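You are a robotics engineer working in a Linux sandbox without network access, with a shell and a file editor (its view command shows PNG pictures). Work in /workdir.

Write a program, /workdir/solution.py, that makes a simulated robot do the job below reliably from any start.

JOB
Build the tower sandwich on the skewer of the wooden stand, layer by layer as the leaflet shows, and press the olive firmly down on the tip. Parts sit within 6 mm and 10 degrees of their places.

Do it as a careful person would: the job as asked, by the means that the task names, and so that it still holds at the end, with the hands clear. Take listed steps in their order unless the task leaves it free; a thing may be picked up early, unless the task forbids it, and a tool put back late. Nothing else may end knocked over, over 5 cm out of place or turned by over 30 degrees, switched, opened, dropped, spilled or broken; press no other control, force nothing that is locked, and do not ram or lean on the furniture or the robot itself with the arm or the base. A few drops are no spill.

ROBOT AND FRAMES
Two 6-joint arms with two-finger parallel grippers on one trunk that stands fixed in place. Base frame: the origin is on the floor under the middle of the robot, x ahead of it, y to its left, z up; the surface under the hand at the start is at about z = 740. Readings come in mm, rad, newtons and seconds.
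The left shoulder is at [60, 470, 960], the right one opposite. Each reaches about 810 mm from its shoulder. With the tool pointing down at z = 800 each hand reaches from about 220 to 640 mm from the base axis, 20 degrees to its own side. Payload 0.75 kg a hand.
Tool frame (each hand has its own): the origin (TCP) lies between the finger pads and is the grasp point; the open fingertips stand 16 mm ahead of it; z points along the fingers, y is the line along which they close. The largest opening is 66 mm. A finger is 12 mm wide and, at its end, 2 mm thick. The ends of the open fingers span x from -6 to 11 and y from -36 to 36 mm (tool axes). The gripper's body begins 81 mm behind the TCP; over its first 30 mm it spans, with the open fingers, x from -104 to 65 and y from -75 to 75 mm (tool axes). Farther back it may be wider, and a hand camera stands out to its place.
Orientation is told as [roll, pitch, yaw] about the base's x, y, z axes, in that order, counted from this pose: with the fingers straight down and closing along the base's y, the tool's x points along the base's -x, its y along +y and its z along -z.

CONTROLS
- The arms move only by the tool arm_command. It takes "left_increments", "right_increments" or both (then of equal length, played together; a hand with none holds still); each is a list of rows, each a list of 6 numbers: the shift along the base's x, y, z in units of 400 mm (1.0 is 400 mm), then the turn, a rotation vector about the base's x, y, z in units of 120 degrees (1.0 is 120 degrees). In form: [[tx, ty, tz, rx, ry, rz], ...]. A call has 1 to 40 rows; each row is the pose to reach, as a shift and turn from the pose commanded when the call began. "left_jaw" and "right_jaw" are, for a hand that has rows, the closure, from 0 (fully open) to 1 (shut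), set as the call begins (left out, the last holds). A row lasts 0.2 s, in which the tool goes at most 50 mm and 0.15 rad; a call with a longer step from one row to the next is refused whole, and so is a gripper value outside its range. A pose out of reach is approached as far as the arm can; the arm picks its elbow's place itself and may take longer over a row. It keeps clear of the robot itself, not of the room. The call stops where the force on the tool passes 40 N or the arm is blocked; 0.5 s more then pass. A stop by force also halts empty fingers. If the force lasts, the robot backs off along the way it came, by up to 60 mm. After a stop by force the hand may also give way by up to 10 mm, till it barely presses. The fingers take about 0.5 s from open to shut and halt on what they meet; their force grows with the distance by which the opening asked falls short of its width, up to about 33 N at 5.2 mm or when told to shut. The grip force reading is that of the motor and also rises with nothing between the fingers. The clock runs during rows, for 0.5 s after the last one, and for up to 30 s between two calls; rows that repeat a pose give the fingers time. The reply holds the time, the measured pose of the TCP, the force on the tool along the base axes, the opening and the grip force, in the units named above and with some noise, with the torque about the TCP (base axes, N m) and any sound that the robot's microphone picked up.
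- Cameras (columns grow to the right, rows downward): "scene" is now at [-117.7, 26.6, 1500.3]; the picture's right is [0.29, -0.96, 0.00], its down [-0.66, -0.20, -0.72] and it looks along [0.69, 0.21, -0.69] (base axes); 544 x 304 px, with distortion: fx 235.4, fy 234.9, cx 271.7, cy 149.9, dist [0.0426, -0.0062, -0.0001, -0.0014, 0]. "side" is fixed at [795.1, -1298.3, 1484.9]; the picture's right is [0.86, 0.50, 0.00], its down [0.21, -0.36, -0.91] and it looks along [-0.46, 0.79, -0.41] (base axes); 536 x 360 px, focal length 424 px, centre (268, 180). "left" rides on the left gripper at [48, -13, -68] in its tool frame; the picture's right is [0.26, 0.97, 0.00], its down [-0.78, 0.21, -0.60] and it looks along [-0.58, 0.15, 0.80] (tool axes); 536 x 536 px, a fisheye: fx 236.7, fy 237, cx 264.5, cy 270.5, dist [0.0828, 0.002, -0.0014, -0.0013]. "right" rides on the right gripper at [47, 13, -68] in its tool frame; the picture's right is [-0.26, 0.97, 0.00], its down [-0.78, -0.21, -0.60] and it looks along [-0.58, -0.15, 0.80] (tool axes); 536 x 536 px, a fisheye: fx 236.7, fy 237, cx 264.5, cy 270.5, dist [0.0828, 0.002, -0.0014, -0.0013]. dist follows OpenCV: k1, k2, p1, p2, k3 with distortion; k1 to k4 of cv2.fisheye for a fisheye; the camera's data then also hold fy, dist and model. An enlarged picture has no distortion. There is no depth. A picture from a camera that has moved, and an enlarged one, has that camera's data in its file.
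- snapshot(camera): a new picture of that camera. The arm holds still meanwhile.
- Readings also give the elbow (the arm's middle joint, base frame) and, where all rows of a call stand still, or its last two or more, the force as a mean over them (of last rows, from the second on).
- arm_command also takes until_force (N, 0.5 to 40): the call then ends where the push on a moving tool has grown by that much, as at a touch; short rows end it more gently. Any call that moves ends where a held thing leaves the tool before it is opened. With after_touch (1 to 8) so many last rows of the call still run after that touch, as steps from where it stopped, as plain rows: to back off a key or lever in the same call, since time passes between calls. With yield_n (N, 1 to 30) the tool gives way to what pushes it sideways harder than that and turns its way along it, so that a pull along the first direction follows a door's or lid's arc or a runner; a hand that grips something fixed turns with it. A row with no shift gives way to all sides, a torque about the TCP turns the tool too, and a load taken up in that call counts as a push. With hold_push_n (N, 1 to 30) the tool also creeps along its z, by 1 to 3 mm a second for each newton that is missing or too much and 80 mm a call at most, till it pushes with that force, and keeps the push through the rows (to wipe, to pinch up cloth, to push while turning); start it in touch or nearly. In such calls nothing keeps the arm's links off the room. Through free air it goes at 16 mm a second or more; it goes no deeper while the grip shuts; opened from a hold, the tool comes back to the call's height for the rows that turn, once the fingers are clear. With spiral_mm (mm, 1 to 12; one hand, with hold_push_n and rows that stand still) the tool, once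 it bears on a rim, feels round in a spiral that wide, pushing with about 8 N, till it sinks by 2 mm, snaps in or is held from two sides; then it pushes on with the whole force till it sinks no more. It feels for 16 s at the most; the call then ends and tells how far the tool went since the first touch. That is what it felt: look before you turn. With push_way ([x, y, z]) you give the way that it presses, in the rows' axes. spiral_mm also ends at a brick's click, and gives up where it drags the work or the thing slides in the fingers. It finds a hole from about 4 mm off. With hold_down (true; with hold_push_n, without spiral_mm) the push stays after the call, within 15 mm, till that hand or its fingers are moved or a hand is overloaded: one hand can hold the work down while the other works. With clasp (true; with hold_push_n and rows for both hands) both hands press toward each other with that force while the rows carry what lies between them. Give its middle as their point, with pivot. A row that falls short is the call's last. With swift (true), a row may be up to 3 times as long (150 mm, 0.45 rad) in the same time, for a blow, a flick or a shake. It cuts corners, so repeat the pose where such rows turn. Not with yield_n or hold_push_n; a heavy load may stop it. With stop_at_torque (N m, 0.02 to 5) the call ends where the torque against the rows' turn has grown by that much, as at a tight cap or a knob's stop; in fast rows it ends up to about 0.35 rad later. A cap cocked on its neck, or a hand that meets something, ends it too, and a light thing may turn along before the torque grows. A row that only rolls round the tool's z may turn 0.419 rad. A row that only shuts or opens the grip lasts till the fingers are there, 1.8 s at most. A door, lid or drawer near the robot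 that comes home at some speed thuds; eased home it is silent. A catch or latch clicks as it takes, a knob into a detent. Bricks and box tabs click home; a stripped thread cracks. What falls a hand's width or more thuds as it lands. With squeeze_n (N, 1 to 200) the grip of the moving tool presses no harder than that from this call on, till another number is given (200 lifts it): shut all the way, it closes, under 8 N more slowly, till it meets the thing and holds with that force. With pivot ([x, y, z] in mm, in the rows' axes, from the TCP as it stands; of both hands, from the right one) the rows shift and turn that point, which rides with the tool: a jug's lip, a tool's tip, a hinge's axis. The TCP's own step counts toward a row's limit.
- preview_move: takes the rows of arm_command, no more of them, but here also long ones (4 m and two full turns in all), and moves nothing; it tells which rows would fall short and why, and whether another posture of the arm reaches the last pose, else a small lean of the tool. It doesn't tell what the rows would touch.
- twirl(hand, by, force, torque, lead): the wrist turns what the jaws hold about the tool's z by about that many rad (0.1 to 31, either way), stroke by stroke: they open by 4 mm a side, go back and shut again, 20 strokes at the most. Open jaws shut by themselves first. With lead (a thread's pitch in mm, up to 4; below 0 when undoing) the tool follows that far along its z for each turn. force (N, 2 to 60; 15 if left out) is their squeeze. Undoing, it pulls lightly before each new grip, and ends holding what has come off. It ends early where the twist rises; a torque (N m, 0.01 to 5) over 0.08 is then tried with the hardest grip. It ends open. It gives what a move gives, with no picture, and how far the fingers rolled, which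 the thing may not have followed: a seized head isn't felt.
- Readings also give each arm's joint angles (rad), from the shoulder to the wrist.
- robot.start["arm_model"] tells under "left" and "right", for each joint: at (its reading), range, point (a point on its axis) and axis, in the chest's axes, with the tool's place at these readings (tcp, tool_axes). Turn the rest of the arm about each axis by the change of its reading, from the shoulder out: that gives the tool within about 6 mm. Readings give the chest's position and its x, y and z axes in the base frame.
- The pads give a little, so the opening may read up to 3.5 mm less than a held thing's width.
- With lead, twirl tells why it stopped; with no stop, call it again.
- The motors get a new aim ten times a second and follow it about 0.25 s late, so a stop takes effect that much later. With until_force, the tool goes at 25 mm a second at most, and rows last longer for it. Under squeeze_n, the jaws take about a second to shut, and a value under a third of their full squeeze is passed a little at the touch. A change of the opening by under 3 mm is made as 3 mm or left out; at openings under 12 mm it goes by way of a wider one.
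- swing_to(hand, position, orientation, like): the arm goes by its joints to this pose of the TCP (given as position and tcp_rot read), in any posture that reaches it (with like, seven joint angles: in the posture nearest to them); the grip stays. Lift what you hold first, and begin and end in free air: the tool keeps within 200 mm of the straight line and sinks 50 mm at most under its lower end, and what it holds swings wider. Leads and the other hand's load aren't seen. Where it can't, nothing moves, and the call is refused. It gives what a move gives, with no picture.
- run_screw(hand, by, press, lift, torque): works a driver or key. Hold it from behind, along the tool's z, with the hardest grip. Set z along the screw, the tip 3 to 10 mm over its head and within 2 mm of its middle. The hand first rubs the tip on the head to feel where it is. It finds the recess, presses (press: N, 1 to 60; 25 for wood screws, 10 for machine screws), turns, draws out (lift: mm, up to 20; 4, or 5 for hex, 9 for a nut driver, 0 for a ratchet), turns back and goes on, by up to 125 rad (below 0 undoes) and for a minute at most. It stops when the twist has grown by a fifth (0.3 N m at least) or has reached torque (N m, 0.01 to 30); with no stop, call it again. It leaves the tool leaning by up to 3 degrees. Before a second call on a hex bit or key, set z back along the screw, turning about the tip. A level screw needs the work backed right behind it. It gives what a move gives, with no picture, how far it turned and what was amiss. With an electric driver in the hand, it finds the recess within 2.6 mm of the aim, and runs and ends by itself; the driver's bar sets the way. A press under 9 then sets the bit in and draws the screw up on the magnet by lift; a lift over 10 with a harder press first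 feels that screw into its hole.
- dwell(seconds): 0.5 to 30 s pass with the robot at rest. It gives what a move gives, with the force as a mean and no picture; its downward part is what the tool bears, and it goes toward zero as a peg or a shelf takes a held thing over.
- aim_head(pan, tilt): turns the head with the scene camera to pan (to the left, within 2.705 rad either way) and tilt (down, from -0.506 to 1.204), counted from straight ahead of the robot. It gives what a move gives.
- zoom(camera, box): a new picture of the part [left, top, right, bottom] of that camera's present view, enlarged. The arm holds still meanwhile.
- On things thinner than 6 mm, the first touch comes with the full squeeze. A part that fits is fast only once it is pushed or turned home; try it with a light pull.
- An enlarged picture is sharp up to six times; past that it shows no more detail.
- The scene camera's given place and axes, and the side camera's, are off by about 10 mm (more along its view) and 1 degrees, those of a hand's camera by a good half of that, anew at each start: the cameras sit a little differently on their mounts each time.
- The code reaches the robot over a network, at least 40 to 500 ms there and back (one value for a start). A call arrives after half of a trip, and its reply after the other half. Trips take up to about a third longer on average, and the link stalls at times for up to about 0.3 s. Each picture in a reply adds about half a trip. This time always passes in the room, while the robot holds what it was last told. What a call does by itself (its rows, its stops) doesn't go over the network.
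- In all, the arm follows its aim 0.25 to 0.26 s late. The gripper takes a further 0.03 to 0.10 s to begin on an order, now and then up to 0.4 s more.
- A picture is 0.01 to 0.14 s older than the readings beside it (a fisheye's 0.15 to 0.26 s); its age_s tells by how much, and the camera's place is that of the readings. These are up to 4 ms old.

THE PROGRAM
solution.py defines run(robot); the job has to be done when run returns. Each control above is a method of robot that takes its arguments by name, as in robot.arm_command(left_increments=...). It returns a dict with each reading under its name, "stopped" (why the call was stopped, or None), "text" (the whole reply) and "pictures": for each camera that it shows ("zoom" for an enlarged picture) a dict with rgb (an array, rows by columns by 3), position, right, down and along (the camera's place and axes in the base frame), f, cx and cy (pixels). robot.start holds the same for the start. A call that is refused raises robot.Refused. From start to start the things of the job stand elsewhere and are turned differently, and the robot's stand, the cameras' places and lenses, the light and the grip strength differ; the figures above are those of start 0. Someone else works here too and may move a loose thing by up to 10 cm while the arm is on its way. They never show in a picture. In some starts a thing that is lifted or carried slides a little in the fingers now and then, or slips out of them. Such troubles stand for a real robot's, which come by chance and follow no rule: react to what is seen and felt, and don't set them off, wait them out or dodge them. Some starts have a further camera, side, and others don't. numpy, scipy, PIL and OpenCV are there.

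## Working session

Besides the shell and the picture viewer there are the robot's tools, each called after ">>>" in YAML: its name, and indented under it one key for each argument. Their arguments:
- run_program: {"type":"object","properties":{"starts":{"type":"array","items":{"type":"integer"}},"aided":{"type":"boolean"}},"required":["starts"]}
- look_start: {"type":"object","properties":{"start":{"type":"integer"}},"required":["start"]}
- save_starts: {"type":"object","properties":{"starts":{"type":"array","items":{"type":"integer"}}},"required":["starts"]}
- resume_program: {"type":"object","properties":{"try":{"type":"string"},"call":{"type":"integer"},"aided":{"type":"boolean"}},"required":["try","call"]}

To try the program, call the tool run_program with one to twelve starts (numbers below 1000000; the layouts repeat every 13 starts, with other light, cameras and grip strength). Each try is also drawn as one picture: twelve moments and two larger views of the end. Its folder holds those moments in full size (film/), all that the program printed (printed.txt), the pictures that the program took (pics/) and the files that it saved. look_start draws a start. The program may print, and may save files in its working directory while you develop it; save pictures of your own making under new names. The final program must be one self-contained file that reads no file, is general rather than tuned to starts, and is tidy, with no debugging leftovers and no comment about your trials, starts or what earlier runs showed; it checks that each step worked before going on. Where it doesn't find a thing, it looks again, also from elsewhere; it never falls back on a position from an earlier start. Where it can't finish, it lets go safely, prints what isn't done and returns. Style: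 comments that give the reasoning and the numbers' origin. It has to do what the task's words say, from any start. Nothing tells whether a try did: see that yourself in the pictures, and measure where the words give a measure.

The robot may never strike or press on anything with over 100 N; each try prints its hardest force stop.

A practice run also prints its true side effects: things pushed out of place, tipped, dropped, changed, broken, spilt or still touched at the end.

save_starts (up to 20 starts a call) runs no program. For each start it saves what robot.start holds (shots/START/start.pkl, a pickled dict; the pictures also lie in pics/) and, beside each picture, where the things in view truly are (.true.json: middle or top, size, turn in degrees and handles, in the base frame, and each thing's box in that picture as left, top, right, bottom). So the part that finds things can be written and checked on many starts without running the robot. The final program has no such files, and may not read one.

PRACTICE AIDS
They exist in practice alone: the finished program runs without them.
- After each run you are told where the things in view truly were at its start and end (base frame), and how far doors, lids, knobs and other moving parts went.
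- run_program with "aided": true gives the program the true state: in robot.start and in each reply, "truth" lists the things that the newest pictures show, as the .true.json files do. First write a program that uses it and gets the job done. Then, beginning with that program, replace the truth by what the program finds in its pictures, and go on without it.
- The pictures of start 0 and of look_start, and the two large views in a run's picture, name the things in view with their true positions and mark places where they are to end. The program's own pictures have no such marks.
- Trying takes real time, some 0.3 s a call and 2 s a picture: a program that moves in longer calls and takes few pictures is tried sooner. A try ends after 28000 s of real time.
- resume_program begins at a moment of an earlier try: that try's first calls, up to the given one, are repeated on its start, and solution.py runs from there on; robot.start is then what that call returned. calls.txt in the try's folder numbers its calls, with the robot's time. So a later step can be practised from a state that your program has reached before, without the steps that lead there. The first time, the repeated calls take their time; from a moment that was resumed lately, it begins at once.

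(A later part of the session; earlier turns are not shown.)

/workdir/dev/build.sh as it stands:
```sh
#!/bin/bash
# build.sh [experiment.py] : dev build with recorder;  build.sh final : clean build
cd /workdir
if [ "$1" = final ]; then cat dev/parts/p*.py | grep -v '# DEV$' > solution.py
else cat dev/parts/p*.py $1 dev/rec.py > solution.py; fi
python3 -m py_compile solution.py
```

View /workdir/runs/037_start404/film.png

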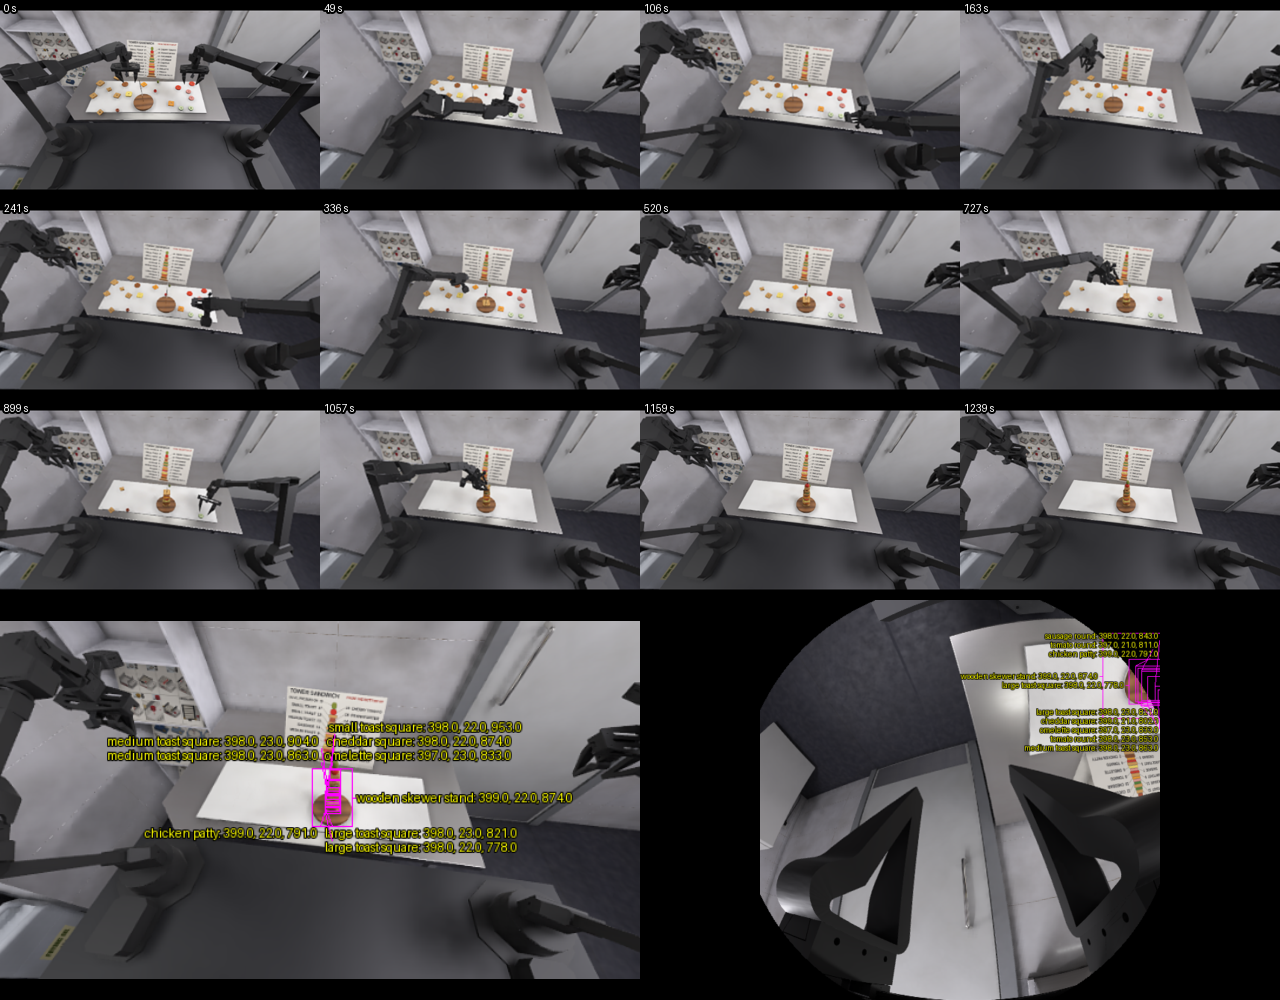

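```bash
cd /workdir && cp -r dev/parts dev/parts_c9 && grep -n -B8 -A6 "Trouble" runs/036_start403/log.txt | cut -c1-190; cat dev/stats.py; cat dev/brief.sh
```

```text
9- 133 board [504.24  88.37  -0.   159.5  438.5    0.   752.  ] [[831.7   94.56  -0.13 110.   220.     0.   800.  ]]
10- 133 [-23.2  -3.4   7.1  52.8   2.5 -30.6   2.2  -4.4   2.9  -2.2   1.1  -0.4  -1.7   0.1  -8.5   1.4   5.4  -8.3 -20.8  -2.5  -5. ]
11- 133 [-19.8  -2.7  -0.7  37.9  44.8   8.6  -1.7   0.3  -1.9  -5.6   0.8   0.1   0.3   1.5   0.5   4.3  -0.8  -0.6  -0.7  13.9   9.5]
12- 140   grown? 0.00 3.0 [27.09  0.53  0.64]
13- 140 table 0 [510.81 104.85] 86.7 19 []
14- 140 LAYER 1 olive at (618, 28, 765) tilt 0.00 left lean -0.7 cost 10.3 heading 121 RELAY
15- 144   locate [ 1.74 -0.08 -0.  ] [-0. -0.  1.] 0.10
16- 144     both [ 1.72 -0.07 -0.02] [-0. -0.  1.] 0.12
17: 144 <run_path>.Trouble: the olive can't be gripped as planned < advance:2062 take:1858
18- 152   grown? 0.00 3.0 [26.97  0.53  0.64]
19- 152 table 0 [510.82 104.84] 86.7 19 []
20- 152 LAYER 1 olive at (620, 28, 765) tilt 0.00 left lean 0.76 cost 14.2 heading -60 RELAY
21- 154   locate [0.19 1.11 0.01] [-0.  0.  1.] 0.84
22- 154     both [ 0.31  0.88 -0.03] [-0.  0.  1.] 0.57
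23- 159   at grip [ 1.38 -1.43  4.15 -0.15 -0.36 -0.09]
--
123- 436   through [-0.54 -1.08  8.21]
124- 437   held [ 0.15 -0.2 ] 0.69 swing 0.0 0.00 width 39.6 5.5
125- 441   down [0.28 0.   0.26] [-5.6, 5.1, 4.4] 39.6
126- 454   grown? 1.00 0.2 [10.96  0.37  0.92]
127- 454 table 7 [510.78 105.12] 86.7 12 []
128- 454 LAYER 8 tomato at (678, -194, 752) tilt 0.31 right lean -0.8 cost 7.5 heading -173 RELAY
129- 457   locate [-0.14 -0.11  0.31] [ 0.32 -0.    0.95] 0.87
130- 457     both [-0.14 -0.07  0.08] [ 0.31 -0.    0.95] 0.55
131: 464 <run_path>.Trouble: the right arm doesn't get to its aim < advance:2062 take:1866 settle:916
132- 473   grown? 0.00 18.5 [11.05  0.36  0.92]
133- 473 table 7 [510.78 105.13] 86.7 12 []
134- 473 LAYER 8 tomato at (677, -194, 752) tilt 0.31 right lean -0.8 cost 8.3 heading -137 RELAY
135- 475   locate [0.29 0.17 0.28] [ 0.32 -0.01  0.95] 0.89
136- 475     both [0.23 0.21 0.07] [ 0.31 -0.01  0.95] 0.59
137- 479   at grip [0.86 0.53 0.3  0.09 0.   0.06]
import sys,re,glob,numpy as np
np.set_printoptions(precision=2,suppress=True,linewidth=200)
F=r'-?\d+\.?\d*(?:e-?\d+)?'
for run in sorted(sum((glob.glob('/workdir/runs/'+a+'*') for a in sys.argv[1:]),[])):
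    rows={}
    L=open(run+'/log.txt').read().split('\n')
    for l in L:
        m=re.match(r' *(\d+) +(locate|both|held|tip|through|down|at grip|grown\?|agreeing|press)(.*)',l)
        if m: rows.setdefault(m[2],[]).append([int(m[1])]+[float(x) for x in re.findall(F,m[3])])
    def worst(k,f,lo=False):
        v=[(f(r),r[0]) for r in rows.get(k,[])]; 
        if not v: return '-'
        v.sort(reverse=not lo); return '%.2f@%d'%v[0]
    n=np.linalg.norm
    g=[r for r in rows['grown?'] if r[1]>0.6]
    print(run.split('/')[-1],'agree',[int(x) for r in rows['agreeing'] for x in r[1:]],'loc off',worst('locate',lambda r:n(r[1:4])),'misfit',worst('both',lambda r:r[7]),
      'grip',worst('at grip',lambda r:n(r[1:4])),'held',worst('held',lambda r:r[3],1),'slid',worst('held',lambda r:n(r[1:3])),'tip',worst('tip',lambda r:r[3],1),worst('tip',lambda r:n(r[1:3])),
      'thru',worst('through',lambda r:n(r[1:3])),'down',worst('down',lambda r:n(r[1:3])),worst('down',lambda r:abs(r[3])),'grown %.2f %.1f'%(min(r[1] for r in g),max(r[2] for r in g)),'press',len(rows.get('press',[])),'%.0f'%rows['press'][-1][-1] if 'press' in rows else '','relays',sum('RELAY' in l for l in L))
    for l in L:
        if re.search('Trouble|Error|stopped|short|thud|merged',l): print('      ',l[:150])
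#!/bin/bash
# brief.sh run : the unusual lines of a log
awk '
/LAYER/ {print; next}
/Trouble|DROP|merged|Error|stopped|short|heard|found|PRESS|press|agreeing|set down/ {print; next}
/ held / {s=$0; gsub(/[\[\]]/," ",s); split(s,a," "); if (a[3]^2+a[4]^2>6 || a[5]<0.55 || a[7]^2>25) print; next}
/ tip / {s=$0; gsub(/[\[\]]/," ",s); split(s,a," "); if (a[3]^2+a[4]^2>3 || a[5]<0.48) print; next}
/ locate | both / {s=$0; gsub(/[\[\]]/," ",s); split(s,a," "); if (a[3]^2+a[4]^2+a[5]^2>9 || a[9]>1.2) print; next}
/ through | down / {s=$0; gsub(/[\[\]]/," ",s); split(s,a," "); if (a[3]^2+a[4]^2>5 || a[5]^2>20) print; next}
/grown/ {if (($3>0.1 && $3<0.85) || ($3>0.6 && $4>4)) print; next}
/table/ {if ($0 !~ /\[\]/) print; next}
' /workdir/runs/$1/log.txt | cut -c1-170 | if [ "$2" = -l ]; then cat; else awk '/LAYER/ && !/RELAY/ {last=$0; next} {if (last) print last; last=""; print}'; fi
```

```bash
cd /workdir && dev/build.sh
```

```text
(no output)
```

>>> run_program:
  starts: [404,501,502,503,504,505,506]

```text
start 404: the program ran to its end; ended at 1255 s after 763 calls; force stops 0; side effects: none; picture: runs/038_start404/film.png
truly, at the start (base frame, mm): wooden skewer stand middle [384.0, 118.0, 874.0], turned -81.0 degrees; large toast square middle [672.0, 383.0, 746.0], turned 153.0 degrees; chicken patty middle [573.0, 295.0, 758.0], turned 19.0 degrees; cheddar square middle [377.0, -94.0, 756.0], turned 174.0 degrees; tomato round middle [588.0, -286.0, 756.0], turned 63.0 degrees; large toast square middle [582.0, 508.0, 758.0], turned -30.0 degrees; omelette square middle [465.0, 245.0, 757.0], turned -91.0 degrees; sausage round middle [497.0, -244.0, 757.0], turned 85.0 degrees; tomato round middle [541.0, -163.0, 756.0], turned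 -103.0 degrees; medium toast square middle [449.0, 336.0, 758.0], turned -108.0 degrees; cheddar square middle [575.0, 133.0, 756.0], turned -136.0 degrees; sausage round middle [429.0, -257.0, 757.0], turned 173.0 degrees; cucumber round middle [335.0, -239.0, 756.0], turned -141.0 degrees; medium toast square middle [445.0, 519.0, 758.0], turned 51.0 degrees; cucumber round middle [335.0, -166.0, 756.0], turned 122.0 degrees; small toast square middle [296.0, 421.0, 757.0], turned -126.0 degrees
truly, at the end (base frame, mm): wooden skewer stand middle [384.0, 118.0, 874.0], turned -81.0 degrees; large toast square middle [383.0, 119.0, 821.0], turned -171.0 degrees; chicken patty middle [384.0, 119.0, 791.0], turned 95.0 degrees; cheddar square middle [383.0, 117.0, 874.0], turned -172.0 degrees; tomato round middle [384.0, 119.0, 811.0], turned 175.0 degrees; large toast square middle [382.0, 118.0, 778.0], turned -81.0 degrees; omelette square middle [384.0, 119.0, 833.0], turned 7.0 degrees; sausage round middle [383.0, 118.0, 883.0], turned -139.0 degrees; tomato round middle [383.0, 118.0, 853.0], turned -19.0 degrees; medium toast square middle [384.0, 118.0, 863.0], turned 8.0 degrees; cheddar square middle [384.0, 119.0, 802.0], turned -82.0 degrees; sausage round middle [384.0, 120.0, 843.0], turned 163.0 degrees; cucumber round middle [383.0, 117.0, 893.0], turned 143.0 degrees; medium toast square middle [383.0, 119.0, 904.0], turned 98.0 degrees; cucumber round middle [382.0, 117.0, 914.0], turned -3.0 degrees; small toast square middle [384.0, 117.0, 953.0], turned 9.0 degrees
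All layers are on the skewer, and the olive has snapped home.
real 1130 s {'arm_command': 822, 'aim_head': 0, 'dwell': 0, 'snapshot': 72, 'zoom': 149} cpu 80 MB 398

start 501: the program ran to its end; ended at 1463 s after 797 calls; force stops 0; side effects: none; picture: runs/038_start501/film.png
truly, at the start (base frame, mm): wooden skewer stand middle [450.0, 90.0, 874.0], turned -90.0 degrees; large toast square middle [560.0, 340.0, 758.0], turned -90.0 degrees; chicken patty middle [586.0, 137.0, 758.0], turned -80.0 degrees; cheddar square middle [309.0, 65.0, 756.0], turned -17.0 degrees; tomato round middle [627.0, -315.0, 754.0], turned 72.0 degrees; large toast square middle [549.0, 493.0, 758.0], turned -87.0 degrees; omelette square middle [400.0, 233.0, 757.0], turned -42.0 degrees; sausage round middle [370.0, -195.0, 757.0], turned 26.0 degrees; tomato round middle [556.0, -184.0, 756.0], turned -137.0 degrees; medium toast square middle [301.0, 431.0, 758.0], turned 35.0 degrees; cheddar square middle [644.0, -204.0, 751.0], turned -75.0 degrees; sausage round middle [557.0, -315.0, 757.0], turned -13.0 degrees; cucumber round middle [436.0, -163.0, 756.0], turned -68.0 degrees; medium toast square middle [460.0, 399.0, 758.0], turned -54.0 degrees; cucumber round middle [331.0, -310.0, 756.0], turned -65.0 degrees; small toast square middle [301.0, 348.0, 758.0], turned -4.0 degrees
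truly, at the end (base frame, mm): wooden skewer stand middle [450.0, 90.0, 874.0], turned -90.0 degrees; large toast square middle [451.0, 89.0, 821.0], turned -3.0 degrees; chicken patty middle [450.0, 90.0, 791.0], turned -132.0 degrees; cheddar square middle [449.0, 90.0, 802.0], turned 1.0 degrees; tomato round middle [450.0, 90.0, 853.0], turned 146.0 degrees; large toast square middle [450.0, 89.0, 778.0], turned -88.0 degrees; omelette square middle [448.0, 90.0, 833.0], turned -1.0 degrees; sausage round middle [450.0, 90.0, 883.0], turned 120.0 degrees; tomato round middle [451.0, 92.0, 811.0], turned -136.0 degrees; medium toast square middle [449.0, 90.0, 863.0], turned 180.0 degrees; cheddar square middle [449.0, 91.0, 874.0], turned -179.0 degrees; sausage round middle [450.0, 89.0, 843.0], turned 81.0 degrees; cucumber round middle [449.0, 89.0, 914.0], turned -5.0 degrees; medium toast square middle [450.0, 89.0, 904.0], turned -90.0 degrees; cucumber round middle [450.0, 90.0, 893.0], turned 93.0 degrees; small toast square middle [449.0, 89.0, 953.0], turned -180.0 degrees
Layer 10: the cheddar isn't in the fingers as it should be.
All layers are on the skewer, and the olive has snapped home.
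real 1257 s {'arm_command': 886, 'aim_head': 0, 'dwell': 0, 'snapshot': 81, 'zoom': 205} cpu 81 MB 401

start 502: the program ran to its end; ended at 1520 s after 846 calls; force stops 0; side effects: none; picture: runs/038_start502/film.png
truly, at the start (base frame, mm): wooden skewer stand middle [442.0, 95.0, 874.0], turned 166.0 degrees; large toast square middle [601.0, 332.0, 758.0], turned -90.0 degrees; chicken patty middle [620.0, 197.0, 758.0], turned -179.0 degrees; cheddar square middle [465.0, -167.0, 756.0], turned 30.0 degrees; tomato round middle [651.0, -316.0, 756.0], turned 68.0 degrees; large toast square middle [531.0, 503.0, 758.0], turned -43.0 degrees; omelette square middle [506.0, 238.0, 757.0], turned -91.0 degrees; sausage round middle [505.0, -296.0, 757.0], turned 1.0 degrees; tomato round middle [636.0, -170.0, 756.0], turned -11.0 degrees; medium toast square middle [345.0, 360.0, 758.0], turned 78.0 degrees; cheddar square middle [606.0, 84.0, 756.0], turned 64.0 degrees; sausage round middle [562.0, -189.0, 757.0], turned -75.0 degrees; cucumber round middle [431.0, -257.0, 756.0], turned 0.0 degrees; medium toast square middle [432.0, 519.0, 758.0], turned -93.0 degrees; cucumber round middle [380.0, -318.0, 756.0], turned -138.0 degrees; small toast square middle [345.0, 479.0, 758.0], turned -87.0 degrees
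truly, at the end (base frame, mm): wooden skewer stand middle [442.0, 95.0, 874.0], turned 166.0 degrees; large toast square middle [441.0, 94.0, 821.0], turned -14.0 degrees; chicken patty middle [441.0, 96.0, 791.0], turned -137.0 degrees; cheddar square middle [442.0, 98.0, 802.0], turned 170.0 degrees; tomato round middle [442.0, 95.0, 853.0], turned -174.0 degrees; large toast square middle [442.0, 97.0, 778.0], turned -11.0 degrees; omelette square middle [441.0, 95.0, 833.0], turned -103.0 degrees; sausage round middle [441.0, 95.0, 843.0], turned -74.0 degrees; tomato round middle [442.0, 97.0, 811.0], turned 57.0 degrees; medium toast square middle [442.0, 96.0, 863.0], turned -103.0 degrees; cheddar square middle [441.0, 95.0, 874.0], turned 77.0 degrees; sausage round middle [442.0, 95.0, 883.0], turned 16.0 degrees; cucumber round middle [441.0, 94.0, 914.0], turned 111.0 degrees; medium toast square middle [441.0, 96.0, 904.0], turned -103.0 degrees; cucumber round middle [442.0, 94.0, 893.0], turned 151.0 degrees; small toast square middle [441.0, 97.0, 953.0], turned -102.0 degrees
Layer 4: the right arm stopped in row 23 (right hand): the held thing left the tool; the commanded pose is now the measured one.
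Layer 8: the left arm finds no free way.
All layers are on the skewer, and the olive has snapped home.
real 1284 s {'arm_command': 917, 'aim_head': 1, 'dwell': 1, 'snapshot': 84, 'zoom': 191} cpu 90 MB 411

start 503: the program ran to its end; ended at 1735 s after 958 calls; force stops 0; side effects: none; picture: runs/038_start503/film.png
truly, at the start (base frame, mm): wooden skewer stand middle [500.0, 140.0, 874.0], turned -90.0 degrees; large toast square middle [642.0, 382.0, 758.0], turned 165.0 degrees; chicken patty middle [610.0, 295.0, 758.0], turned -84.0 degrees; cheddar square middle [469.0, -292.0, 756.0], turned 165.0 degrees; tomato round middle [626.0, -144.0, 756.0], turned 5.0 degrees; large toast square middle [633.0, 516.0, 758.0], turned -121.0 degrees; omelette square middle [515.0, 295.0, 757.0], turned -91.0 degrees; sausage round middle [682.0, -266.0, 752.0], turned 20.0 degrees; tomato round middle [598.0, -269.0, 756.0], turned 79.0 degrees; medium toast square middle [473.0, 386.0, 758.0], turned -117.0 degrees; cheddar square middle [623.0, 130.0, 756.0], turned -63.0 degrees; sausage round middle [515.0, -110.0, 757.0], turned -86.0 degrees; cucumber round middle [509.0, -194.0, 756.0], turned 128.0 degrees; medium toast square middle [523.0, 536.0, 758.0], turned 60.0 degrees; cucumber round middle [418.0, -138.0, 756.0], turned -82.0 degrees; small toast square middle [403.0, 280.0, 758.0], turned -84.0 degrees
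truly, at the end (base frame, mm): wooden skewer stand middle [500.0, 140.0, 874.0], turned -90.0 degrees; large toast square middle [500.0, 140.0, 821.0], turned 90.0 degrees; chicken patty middle [498.0, 141.0, 791.0], turned -98.0 degrees; cheddar square middle [500.0, 141.0, 874.0], turned -91.0 degrees; tomato round middle [499.0, 140.0, 853.0], turned 92.0 degrees; large toast square middle [499.0, 141.0, 778.0], turned 180.0 degrees; omelette square middle [499.0, 141.0, 833.0], turned 0.0 degrees; sausage round middle [500.0, 141.0, 883.0], turned 111.0 degrees; tomato round middle [498.0, 141.0, 811.0], turned -169.0 degrees; medium toast square middle [501.0, 139.0, 904.0], turned 0.0 degrees; cheddar square middle [498.0, 141.0, 802.0], turned 0.0 degrees; sausage round middle [499.0, 142.0, 843.0], turned -87.0 degrees; cucumber round middle [499.0, 139.0, 914.0], turned 127.0 degrees; medium toast square middle [498.0, 140.0, 863.0], turned 89.0 degrees; cucumber round middle [501.0, 139.0, 893.0], turned -16.0 degrees; small toast square middle [501.0, 141.0, 953.0], turned 0.0 degrees
All layers are on the skewer, and the olive has snapped home.
real 1470 s {'arm_command': 1069, 'aim_head': 0, 'dwell': 1, 'snapshot': 83, 'zoom': 217} cpu 96 MB 415

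start 504: the program ran to its end; ended at 1681 s after 891 calls; force stops 0; side effects: none; picture: runs/038_start504/film.png
truly, at the start (base frame, mm): wooden skewer stand middle [450.0, 190.0, 874.0], turned -90.0 degrees; large toast square middle [581.0, 437.0, 758.0], turned -18.0 degrees; chicken patty middle [544.0, 316.0, 758.0], turned 111.0 degrees; cheddar square middle [440.0, -224.0, 756.0], turned -8.0 degrees; tomato round middle [630.0, -88.0, 753.0], turned -75.0 degrees; large toast square middle [536.0, 575.0, 758.0], turned 160.0 degrees; omelette square middle [423.0, 328.0, 757.0], turned 85.0 degrees; sausage round middle [635.0, -171.0, 752.0], turned -97.0 degrees; tomato round middle [537.0, -111.0, 756.0], turned -111.0 degrees; medium toast square middle [301.0, 583.0, 758.0], turned -31.0 degrees; cheddar square middle [586.0, 16.0, 756.0], turned -169.0 degrees; sausage round middle [465.0, -60.0, 757.0], turned -86.0 degrees; cucumber round middle [321.0, -201.0, 756.0], turned 136.0 degrees; medium toast square middle [448.0, 574.0, 758.0], turned -10.0 degrees; cucumber round middle [438.0, -116.0, 756.0], turned -3.0 degrees; small toast square middle [294.0, 499.0, 756.0], turned -48.0 degrees
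truly, at the end (base frame, mm): wooden skewer stand middle [450.0, 190.0, 874.0], turned -90.0 degrees; large toast square middle [449.0, 191.0, 821.0], turned -179.0 degrees; chicken patty middle [450.0, 191.0, 791.0], turned -165.0 degrees; cheddar square middle [451.0, 191.0, 802.0], turned -89.0 degrees; tomato round middle [450.0, 192.0, 853.0], turned -96.0 degrees; large toast square middle [450.0, 192.0, 778.0], turned 91.0 degrees; omelette square middle [450.0, 192.0, 833.0], turned 90.0 degrees; sausage round middle [450.0, 191.0, 883.0], turned -57.0 degrees; tomato round middle [450.0, 190.0, 811.0], turned -110.0 degrees; medium toast square middle [451.0, 191.0, 863.0], turned 1.0 degrees; cheddar square middle [451.0, 191.0, 874.0], turned 91.0 degrees; sausage round middle [450.0, 191.0, 843.0], turned -54.0 degrees; cucumber round middle [450.0, 191.0, 914.0], turned -163.0 degrees; medium toast square middle [449.0, 190.0, 904.0], turned 1.0 degrees; cucumber round middle [450.0, 191.0, 893.0], turned 75.0 degrees; small toast square middle [450.0, 190.0, 953.0], turned 89.0 degrees
Layer 12: the cucumber doesn't lie as it seemed to.
All layers are on the skewer, and the olive has snapped home.
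real 1390 s {'arm_command': 974, 'aim_head': 1, 'dwell': 1, 'snapshot': 99, 'zoom': 217} cpu 99 MB 415

start 505: the program ran to its end; ended at 1395 s after 788 calls; force stops 0; side effects: none; picture: runs/038_start505/film.png
truly, at the start (base frame, mm): wooden skewer stand middle [404.0, 54.0, 874.0], turned 2.0 degrees; large toast square middle [560.0, 340.0, 758.0], turned -90.0 degrees; chicken patty middle [567.0, 202.0, 758.0], turned 5.0 degrees; cheddar square middle [292.0, -96.0, 753.0], turned -99.0 degrees; tomato round middle [599.0, -317.0, 756.0], turned 106.0 degrees; large toast square middle [582.0, 459.0, 758.0], turned 52.0 degrees; omelette square middle [465.0, 245.0, 757.0], turned -91.0 degrees; sausage round middle [488.0, -230.0, 757.0], turned 149.0 degrees; tomato round middle [408.0, -297.0, 756.0], turned 92.0 degrees; medium toast square middle [381.0, 317.0, 758.0], turned 42.0 degrees; cheddar square middle [666.0, -209.0, 744.0], turned -169.0 degrees; sausage round middle [558.0, -195.0, 757.0], turned -81.0 degrees; cucumber round middle [339.0, -240.0, 756.0], turned 53.0 degrees; medium toast square middle [353.0, 509.0, 758.0], turned 5.0 degrees; cucumber round middle [375.0, -160.0, 756.0], turned -86.0 degrees; small toast square middle [313.0, 189.0, 758.0], turned -62.0 degrees
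truly, at the end (base frame, mm): wooden skewer stand middle [404.0, 54.0, 874.0], turned 2.0 degrees; large toast square middle [402.0, 55.0, 821.0], turned 2.0 degrees; chicken patty middle [403.0, 56.0, 791.0], turned -131.0 degrees; cheddar square middle [404.0, 55.0, 802.0], turned -176.0 degrees; tomato round middle [403.0, 53.0, 853.0], turned -146.0 degrees; large toast square middle [402.0, 54.0, 778.0], turned 4.0 degrees; omelette square middle [403.0, 53.0, 833.0], turned -87.0 degrees; sausage round middle [404.0, 55.0, 843.0], turned -140.0 degrees; tomato round middle [402.0, 54.0, 811.0], turned -29.0 degrees; medium toast square middle [404.0, 53.0, 904.0], turned 2.0 degrees; cheddar square middle [403.0, 53.0, 874.0], turned -88.0 degrees; sausage round middle [403.0, 54.0, 883.0], turned 30.0 degrees; cucumber round middle [404.0, 54.0, 893.0], turned -5.0 degrees; medium toast square middle [405.0, 54.0, 863.0], turned 92.0 degrees; cucumber round middle [405.0, 55.0, 914.0], turned -62.0 degrees; small toast square middle [404.0, 54.0, 953.0], turned 93.0 degrees
All layers are on the skewer, and the olive has snapped home.
real 1237 s {'arm_command': 897, 'aim_head': 1, 'dwell': 0, 'snapshot': 78, 'zoom': 182} cpu 78 MB 394

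start 506: the program ran to its end; ended at 1204 s after 768 calls; force stops 0; side effects: none; picture: runs/038_start506/film.png
truly, at the start (base frame, mm): wooden skewer stand middle [470.0, 19.0, 874.0], turned 9.0 degrees; large toast square middle [758.0, 320.0, 746.0], turned 49.0 degrees; chicken patty middle [640.0, 191.0, 758.0], turned 99.0 degrees; cheddar square middle [477.0, -126.0, 756.0], turned 103.0 degrees; tomato round middle [540.0, -359.0, 756.0], turned -136.0 degrees; large toast square middle [657.0, 431.0, 758.0], turned -119.0 degrees; omelette square middle [529.0, 178.0, 757.0], turned -58.0 degrees; sausage round middle [463.0, -362.0, 757.0], turned -148.0 degrees; tomato round middle [610.0, -210.0, 756.0], turned -91.0 degrees; medium toast square middle [446.0, 278.0, 758.0], turned -97.0 degrees; cheddar square middle [645.0, 70.0, 756.0], turned -180.0 degrees; sausage round middle [680.0, -300.0, 753.0], turned -53.0 degrees; cucumber round middle [534.0, -230.0, 756.0], turned 123.0 degrees; medium toast square middle [513.0, 469.0, 758.0], turned 114.0 degrees; cucumber round middle [399.0, -222.0, 756.0], turned 70.0 degrees; small toast square middle [369.0, 332.0, 758.0], turned 129.0 degrees
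truly, at the end (base frame, mm): wooden skewer stand middle [470.0, 19.0, 874.0], turned 9.0 degrees; large toast square middle [469.0, 17.0, 821.0], turned 7.0 degrees; chicken patty middle [469.0, 20.0, 791.0], turned 58.0 degrees; cheddar square middle [470.0, 20.0, 802.0], turned 98.0 degrees; tomato round middle [470.0, 19.0, 811.0], turned -91.0 degrees; large toast square middle [470.0, 17.0, 778.0], turned 97.0 degrees; omelette square middle [469.0, 18.0, 833.0], turned -171.0 degrees; sausage round middle [469.0, 20.0, 843.0], turned -89.0 degrees; tomato round middle [470.0, 20.0, 853.0], turned -49.0 degrees; medium toast square middle [469.0, 20.0, 863.0], turned -83.0 degrees; cheddar square middle [470.0, 20.0, 874.0], turned 99.0 degrees; sausage round middle [469.0, 19.0, 883.0], turned -38.0 degrees; cucumber round middle [468.0, 19.0, 914.0], turned 84.0 degrees; medium toast square middle [470.0, 18.0, 904.0], turned 99.0 degrees; cucumber round middle [468.0, 19.0, 893.0], turned -180.0 degrees; small toast square middle [468.0, 19.0, 925.0], turned -83.0 degrees
All layers are on the skewer, and the olive has snapped home.
real 1111 s {'arm_command': 810, 'aim_head': 0, 'dwell': 0, 'snapshot': 72, 'zoom': 148} cpu 78 MB 394
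```

```bash
cd /workdir; python3 dev/stats.py 038 | cut -c1-330; for s in 502 503; do echo == $s; dev/brief.sh 038_start$s | grep -v "held\|tip\|locate\|both\|through\|down\|press" | cut -c1-140; done
```

```text
038_start404 agree [76, 67, 165, 130] loc off 2.70@715 misfit 0.97@565 grip 1.78@313 held 0.55@575 slid 4.80@448 tip 0.50@483 1.30@383 thru 1.90@636 down 1.71@611 2.24@492 grown 0.90 2.0 press 7 17 relays 0
038_start501 agree [74, 50, 161, 116] loc off 2.47@751 misfit 0.75@598 grip 1.85@371 held 0.48@281 slid 2.17@208 tip 0.43@242 1.10@307 thru 2.37@578 down 2.05@673 1.97@644 grown 0.87 0.7 press 6 14 relays 1
        438   [arm_command stopped: stopped in row 5 (right hand): the held thing left the tool; the commanded pose is now the measured one]
        440 <run_path>.Trouble: the cheddar isn't in the fingers as it should be < advance:2120 take:1913 check_grip:1926
038_start502 agree [81, 53, 175, 114] loc off 2.62@795 misfit 1.29@551 grip 1.73@705 held 0.48@332 slid 6.75@519 tip 0.41@804 1.12@490 thru 1.10@186 down 1.50@597 2.48@814 grown 0.87 1.9 press 7 15 relays 0
        248   [arm_command stopped: stopped in row 23 (right hand): the held thing left the tool; the commanded pose is now the measured one]
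        248   [heard: thud]
        248 <run_path>.Trouble: the right arm stopped in row 23 (right hand): the held thing left the tool; the commanded pose is now the measured one < adva
        420   merged
        426 <run_path>.Trouble: the left arm finds no free way < advance:2122 thread:2016 aim:1998 travel:975 route:966
038_start503 agree [67, 47, 155, 103] loc off 3.47@885 misfit 0.82@727 grip 2.83@609 held 0.56@648 slid 2.57@318 tip 0.54@915 0.47@353 thru 2.35@558 down 1.85@691 2.39@691 grown 0.91 0.6 press 6 14 relays 8
038_start504 agree [61, 34, 122, 73] loc off 8.56@589 misfit 1.44@753 grip 1.78@693 held 0.57@696 slid 6.77@511 tip 0.54@824 1.60@667 thru 1.61@620 down 1.41@168 1.68@860 grown 0.81 7.2 press 6 12 relays 4
        589   merged
        590   merged
        590 <run_path>.Trouble: the cucumber doesn't lie as it seemed to < advance:2120 take:1894 locate:1881
038_start505 agree [70, 67, 165, 146] loc off 2.51@736 misfit 0.84@574 grip 1.61@642 held 0.53@488 slid 3.76@213 tip 0.46@712 1.15@184 thru 2.26@285 down 1.55@194 2.49@324 grown 0.93 0.8 press 7 15 relays 0
038_start506 agree [70, 47, 151, 109] loc off 1.79@716 misfit 1.17@502 grip 1.87@534 held 0.58@350 slid 8.10@440 tip 0.38@478 0.92@478 thru 2.23@698 down 1.59@612 2.19@701 grown 0.83 3.0 press 10 14 relays 0
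== 502
  71 agreeing 81 53
 131 agreeing 175 114
 205 LAYER 3 cheddar at (464, -171, 756) tilt 0.00 right lean -0.75 cost 2.2 heading 124 
 239 LAYER 4 tomato at (649, -323, 756) tilt 0.00 right lean -0.87 cost 0.7 heading -134 
 248   [heard: thud]
 257 table 3 [443.63  90.93] 165.7 15 ['tomato']
 269   found tomato at (483, 64, 777) tilt 0.00
 285   found tomato at (525, 50, 768) tilt 0.51
 285 LAYER 4 tomato at (635, -177, 757) tilt 0.00 right lean -0.75 cost 0.9 heading -179 
 317 LAYER 5 large toast at (606, 326, 758) tilt 0.00 left lean -0.75 cost 0.7 heading 89 
 385 LAYER 7 sausage at (503, -301, 757) tilt 0.00 right lean -0.87 cost 0.7 heading -74 
 418 LAYER 8 tomato at (525, 50, 768) tilt 0.51 left lean -0.7 cost 3.8 heading 126 
 420   merged
 426 <run_path>.Trouble: the left arm finds no free way < advance:2122 thread:2016 aim:1998 travel:975 route:966
 447   found tomato at (416, 225, 757) tilt 0.00
 512 LAYER 10 cheddar at (608, 78, 756) tilt 0.00 left lean -0.7 cost 6.5 heading 136 
 549 LAYER 11 sausage at (561, -195, 757) tilt 0.00 right lean -0.75 cost 0.8 heading 156 
 579 LAYER 12 cucumber at (377, -322, 756) tilt 0.00 right lean -0.87 cost 0.7 heading -72 
 640 LAYER 14 cucumber at (429, -262, 756) tilt 0.00 right lean -0.87 cost 0.7 heading 139 
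 793 LAYER 19 olive at (567, -40, 765) tilt 0.00 right lean -0.75 cost 1.1 heading -116 
 827 PRESS left 90 -0.08
 836   [heard: snap]
== 503
  70 agreeing 67 47
 131 agreeing 155 103
 138 LAYER 1 cheddar at (622, 128, 756) tilt 0.00 left lean 0.6 cost 14.5 heading -59 RELAY
 157   found cheddar at (474, 1, 756) tilt 0.00
 223 LAYER 3 cheddar at (474, 1, 756) tilt 0.00 left lean -0.75 cost 0.4 heading 161 
 256 LAYER 4 tomato at (595, -271, 756) tilt 0.00 right lean -0.7 cost 6.0 heading 162 RELAY
 278   found tomato at (475, 3, 756) tilt 0.00
 311 LAYER 5 large toast at (642, 380, 758) tilt 0.00 left lean -0.7 cost 2.4 heading -111 
 343 LAYER 6 omelette at (515, 294, 758) tilt 0.00 left lean -0.75 cost 0.4 heading 90 
 376 LAYER 7 sausage at (513, -111, 757) tilt 0.00 right lean -0.7 cost 6.0 heading -90 RELAY
 396   found sausage at (473, 1, 757) tilt 0.00
 396 LAYER 7 sausage at (473, 1, 757) tilt 0.00 left lean -0.75 cost 0.2 heading 162 
 428 LAYER 8 tomato at (623, -146, 756) tilt 0.00 right lean -0.7 cost 6.1 heading -175 RELAY
 449   found tomato at (472, 1, 757) tilt 0.00
 485 LAYER 9 medium toast at (524, 534, 758) tilt 0.00 left lean -0.75 cost 0.4 heading 148 
 520 LAYER 10 cheddar at (466, -293, 756) tilt 0.00 right lean -0.7 cost 6.0 heading 164 RELAY
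 543   found cheddar at (473, -1, 756) tilt 0.00
 543 LAYER 10 cheddar at (473, -1, 756) tilt 0.00 left lean -0.75 cost 0.5 heading 171 
 577 LAYER 11 sausage at (679, -269, 752) tilt 0.35 right lean -0.8 cost 7.0 heading -180 RELAY
 601   found sausage at (473, -1, 757) tilt 0.00
 668 LAYER 13 medium toast at (473, 385, 758) tilt 0.00 left lean -0.7 cost 0.2 heading 62 
 704 LAYER 14 cucumber at (506, -195, 756) tilt 0.00 right lean -0.7 cost 6.0 heading -82 RELAY
 724   found cucumber at (472, 1, 756) tilt 0.00
 724 LAYER 14 cucumber at (472, 1, 756) tilt 0.00 left lean -0.7 cost 0.0 heading 163 
 851 LAYER 18 cherry tomato at (403, 34, 763) tilt 0.00 left lean -0.7 cost 0.0 heading -173 
 883 LAYER 19 olive at (657, -54, 765) tilt 0.00 right lean -0.8 cost 8.1 heading -139 RELAY
 906   found olive at (398, 74, 765) tilt 0.00
 906 LAYER 19 olive at (398, 74, 765) tilt 0.00 left lean -0.7 cost 0.0 heading -162 
 937 PRESS left 190 -0.08
 947   [heard: snap]
```

```bash
cd /workdir && awk '$1>=239 && $1<=450' runs/038_start502/log.txt | cut -c1-170 | awk '$1<=290 || $1>=415'; cat dev/t66.py
```

```text
 239   grown? 1.00 1.0 [34.78  0.68  0.99]
 239 table 3 [443.61  90.94] 165.7 16 []
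 239 LAYER 4 tomato at (649, -323, 756) tilt 0.00 right lean -0.87 cost 0.7 heading -134 
 241   locate [-0.28 -0.15 -0.02] [-0.  0.  1.] 0.47
 241     both [-0.25 -0.14 -0.01] [-0.  0.  1.] 0.26
 243   at grip [-0.17  0.14  0.84 -0.01 -0.27  0.45]
 246   held [0.3  0.25] 0.71 swing 1.7 0.85 width 43.3 3.1
 248   [arm_command stopped: stopped in row 23 (right hand): the held thing left the tool; the commanded pose is now the measured one]
 248   [heard: thud]
 248 <run_path>.Trouble: the right arm stopped in row 23 (right hand): the held thing left the tool; the commanded pose is now the measured one < advance:2122 thread:2016
 257   grown? 0.03 46.1 [34.53  0.68  0.97]
 257 table 3 [443.63  90.93] 165.7 15 ['tomato']
 269   found tomato at (483, 64, 777) tilt 0.00
 270 SHOVE tomato at (483, 64, 777) right [40.54 19.53  0.  ] cost 4.6 [ 0.21  0.61 -0.76] [447.44  37.65 789.43]
 273   shove [-0.15 -0.21 -0.46] [-1.8, -0.5, 4.1]
 274   shove [-0.59 -0.11 -1.46] [-12.7, -12.4, 4.3]
 275   shove [-0.67  0.46 -0.38] [-12.4, -13.0, 3.7]
 276   shove [-0.42 -0.56 -0.8 ] [-14.3, -13.1, 5.4]
 285   grown? 0.03 46.9 [34.75  0.68  0.97]
 285   found tomato at (525, 50, 768) tilt 0.51
 285 table 3 [443.65  90.9 ] 165.7 16 []
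 285 LAYER 4 tomato at (635, -177, 757) tilt 0.00 right lean -0.75 cost 0.9 heading -179 
 288   locate [-0.16  0.09 -0.01] [0. 0. 1.] 0.55
 288     both [-0.15  0.08  0.  ] [ 0. -0.  1.] 0.27
 290   at grip [ 0.51 -0.72  0.6  -0.03 -0.44 -0.35]
 418   grown? 1.00 0.4 [9.54 0.33 0.91]
 418 table 7 [443.84  90.88] 165.7 12 []
 418 LAYER 8 tomato at (525, 50, 768) tilt 0.51 left lean -0.7 cost 3.8 heading 126 
 420   merged
 420   locate [ 1.34 -1.74 -0.05] [ 0.38 -0.31  0.87] 0.57
 420     both [ 1.18 -1.37 -0.37] [ 0.41 -0.24  0.88] 1.03
 423   at grip [-0.87 -0.3   0.39  0.14 -0.22 -0.33]
 426   held [-0.45  0.25] 0.72 swing 3.1 0.62 width 43.2 2.9
 426 <run_path>.Trouble: the left arm finds no free way < advance:2122 thread:2016 aim:1998 travel:975 route:966
 434   grown? 0.00 22.0 [9.65 0.32 0.89]
 434 table 7 [443.66  90.91] 165.7 11 []
 434   set down at [416.48 225.   756.5 ] 30
 447   grown? 0.00 22.1 [9.98 0.32 0.89]
 447   found tomato at (416, 225, 757) tilt 0.00
 447 table 7 [443.72  90.91] 165.7 12 []
 447 LAYER 8 tomato at (416, 225, 757) tilt 0.00 left lean -0.75 cost 0.2 heading 175 
 450   locate [ 0.39 -0.    0.03] [ 0. -0.  1.] 0.56
 450     both [0.35 0.   0.02] [ 0. -0.  1.] 0.30
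# overviews of a run: t66.py run y0 y1 x0 x1 calls...
exec(open('/workdir/dev/load.py').read())
run=sys.argv[1]; y0,y1,x0,x1=map(int,sys.argv[2:6]); job=offline(run,100); ims=[]
for c in map(int,sys.argv[6:]):
    m=job.mosaic(c-6); im=m.rgb[WORK_X[1]-x1:WORK_X[1]-x0,WORK_Y[1]-y1:WORK_Y[1]-y0].copy()
    cv2.putText(im,str(c),(2,14),0,0.5,(0,0,255),2); ims.append(im)
save(np.hstack(ims))
```

```bash
cd /workdir
cat > dev/check.py <<'EOF'
# verdict from the truth of a try: python3 dev/check.py 038
import sys,glob,os
for r in sorted(sum((glob.glob('/workdir/runs/'+a+'*') for a in sys.argv[1:]),[])): print(r, os.listdir(r))
EOF
python3 dev/check.py 038_start506
```

```text
/workdir/runs/038_start506 ['state.pkl', 'log.txt', 'film', 'calls.txt', 'solution.py', 'rec.stream', 'printed.txt', 'pics', 'film.png']
```

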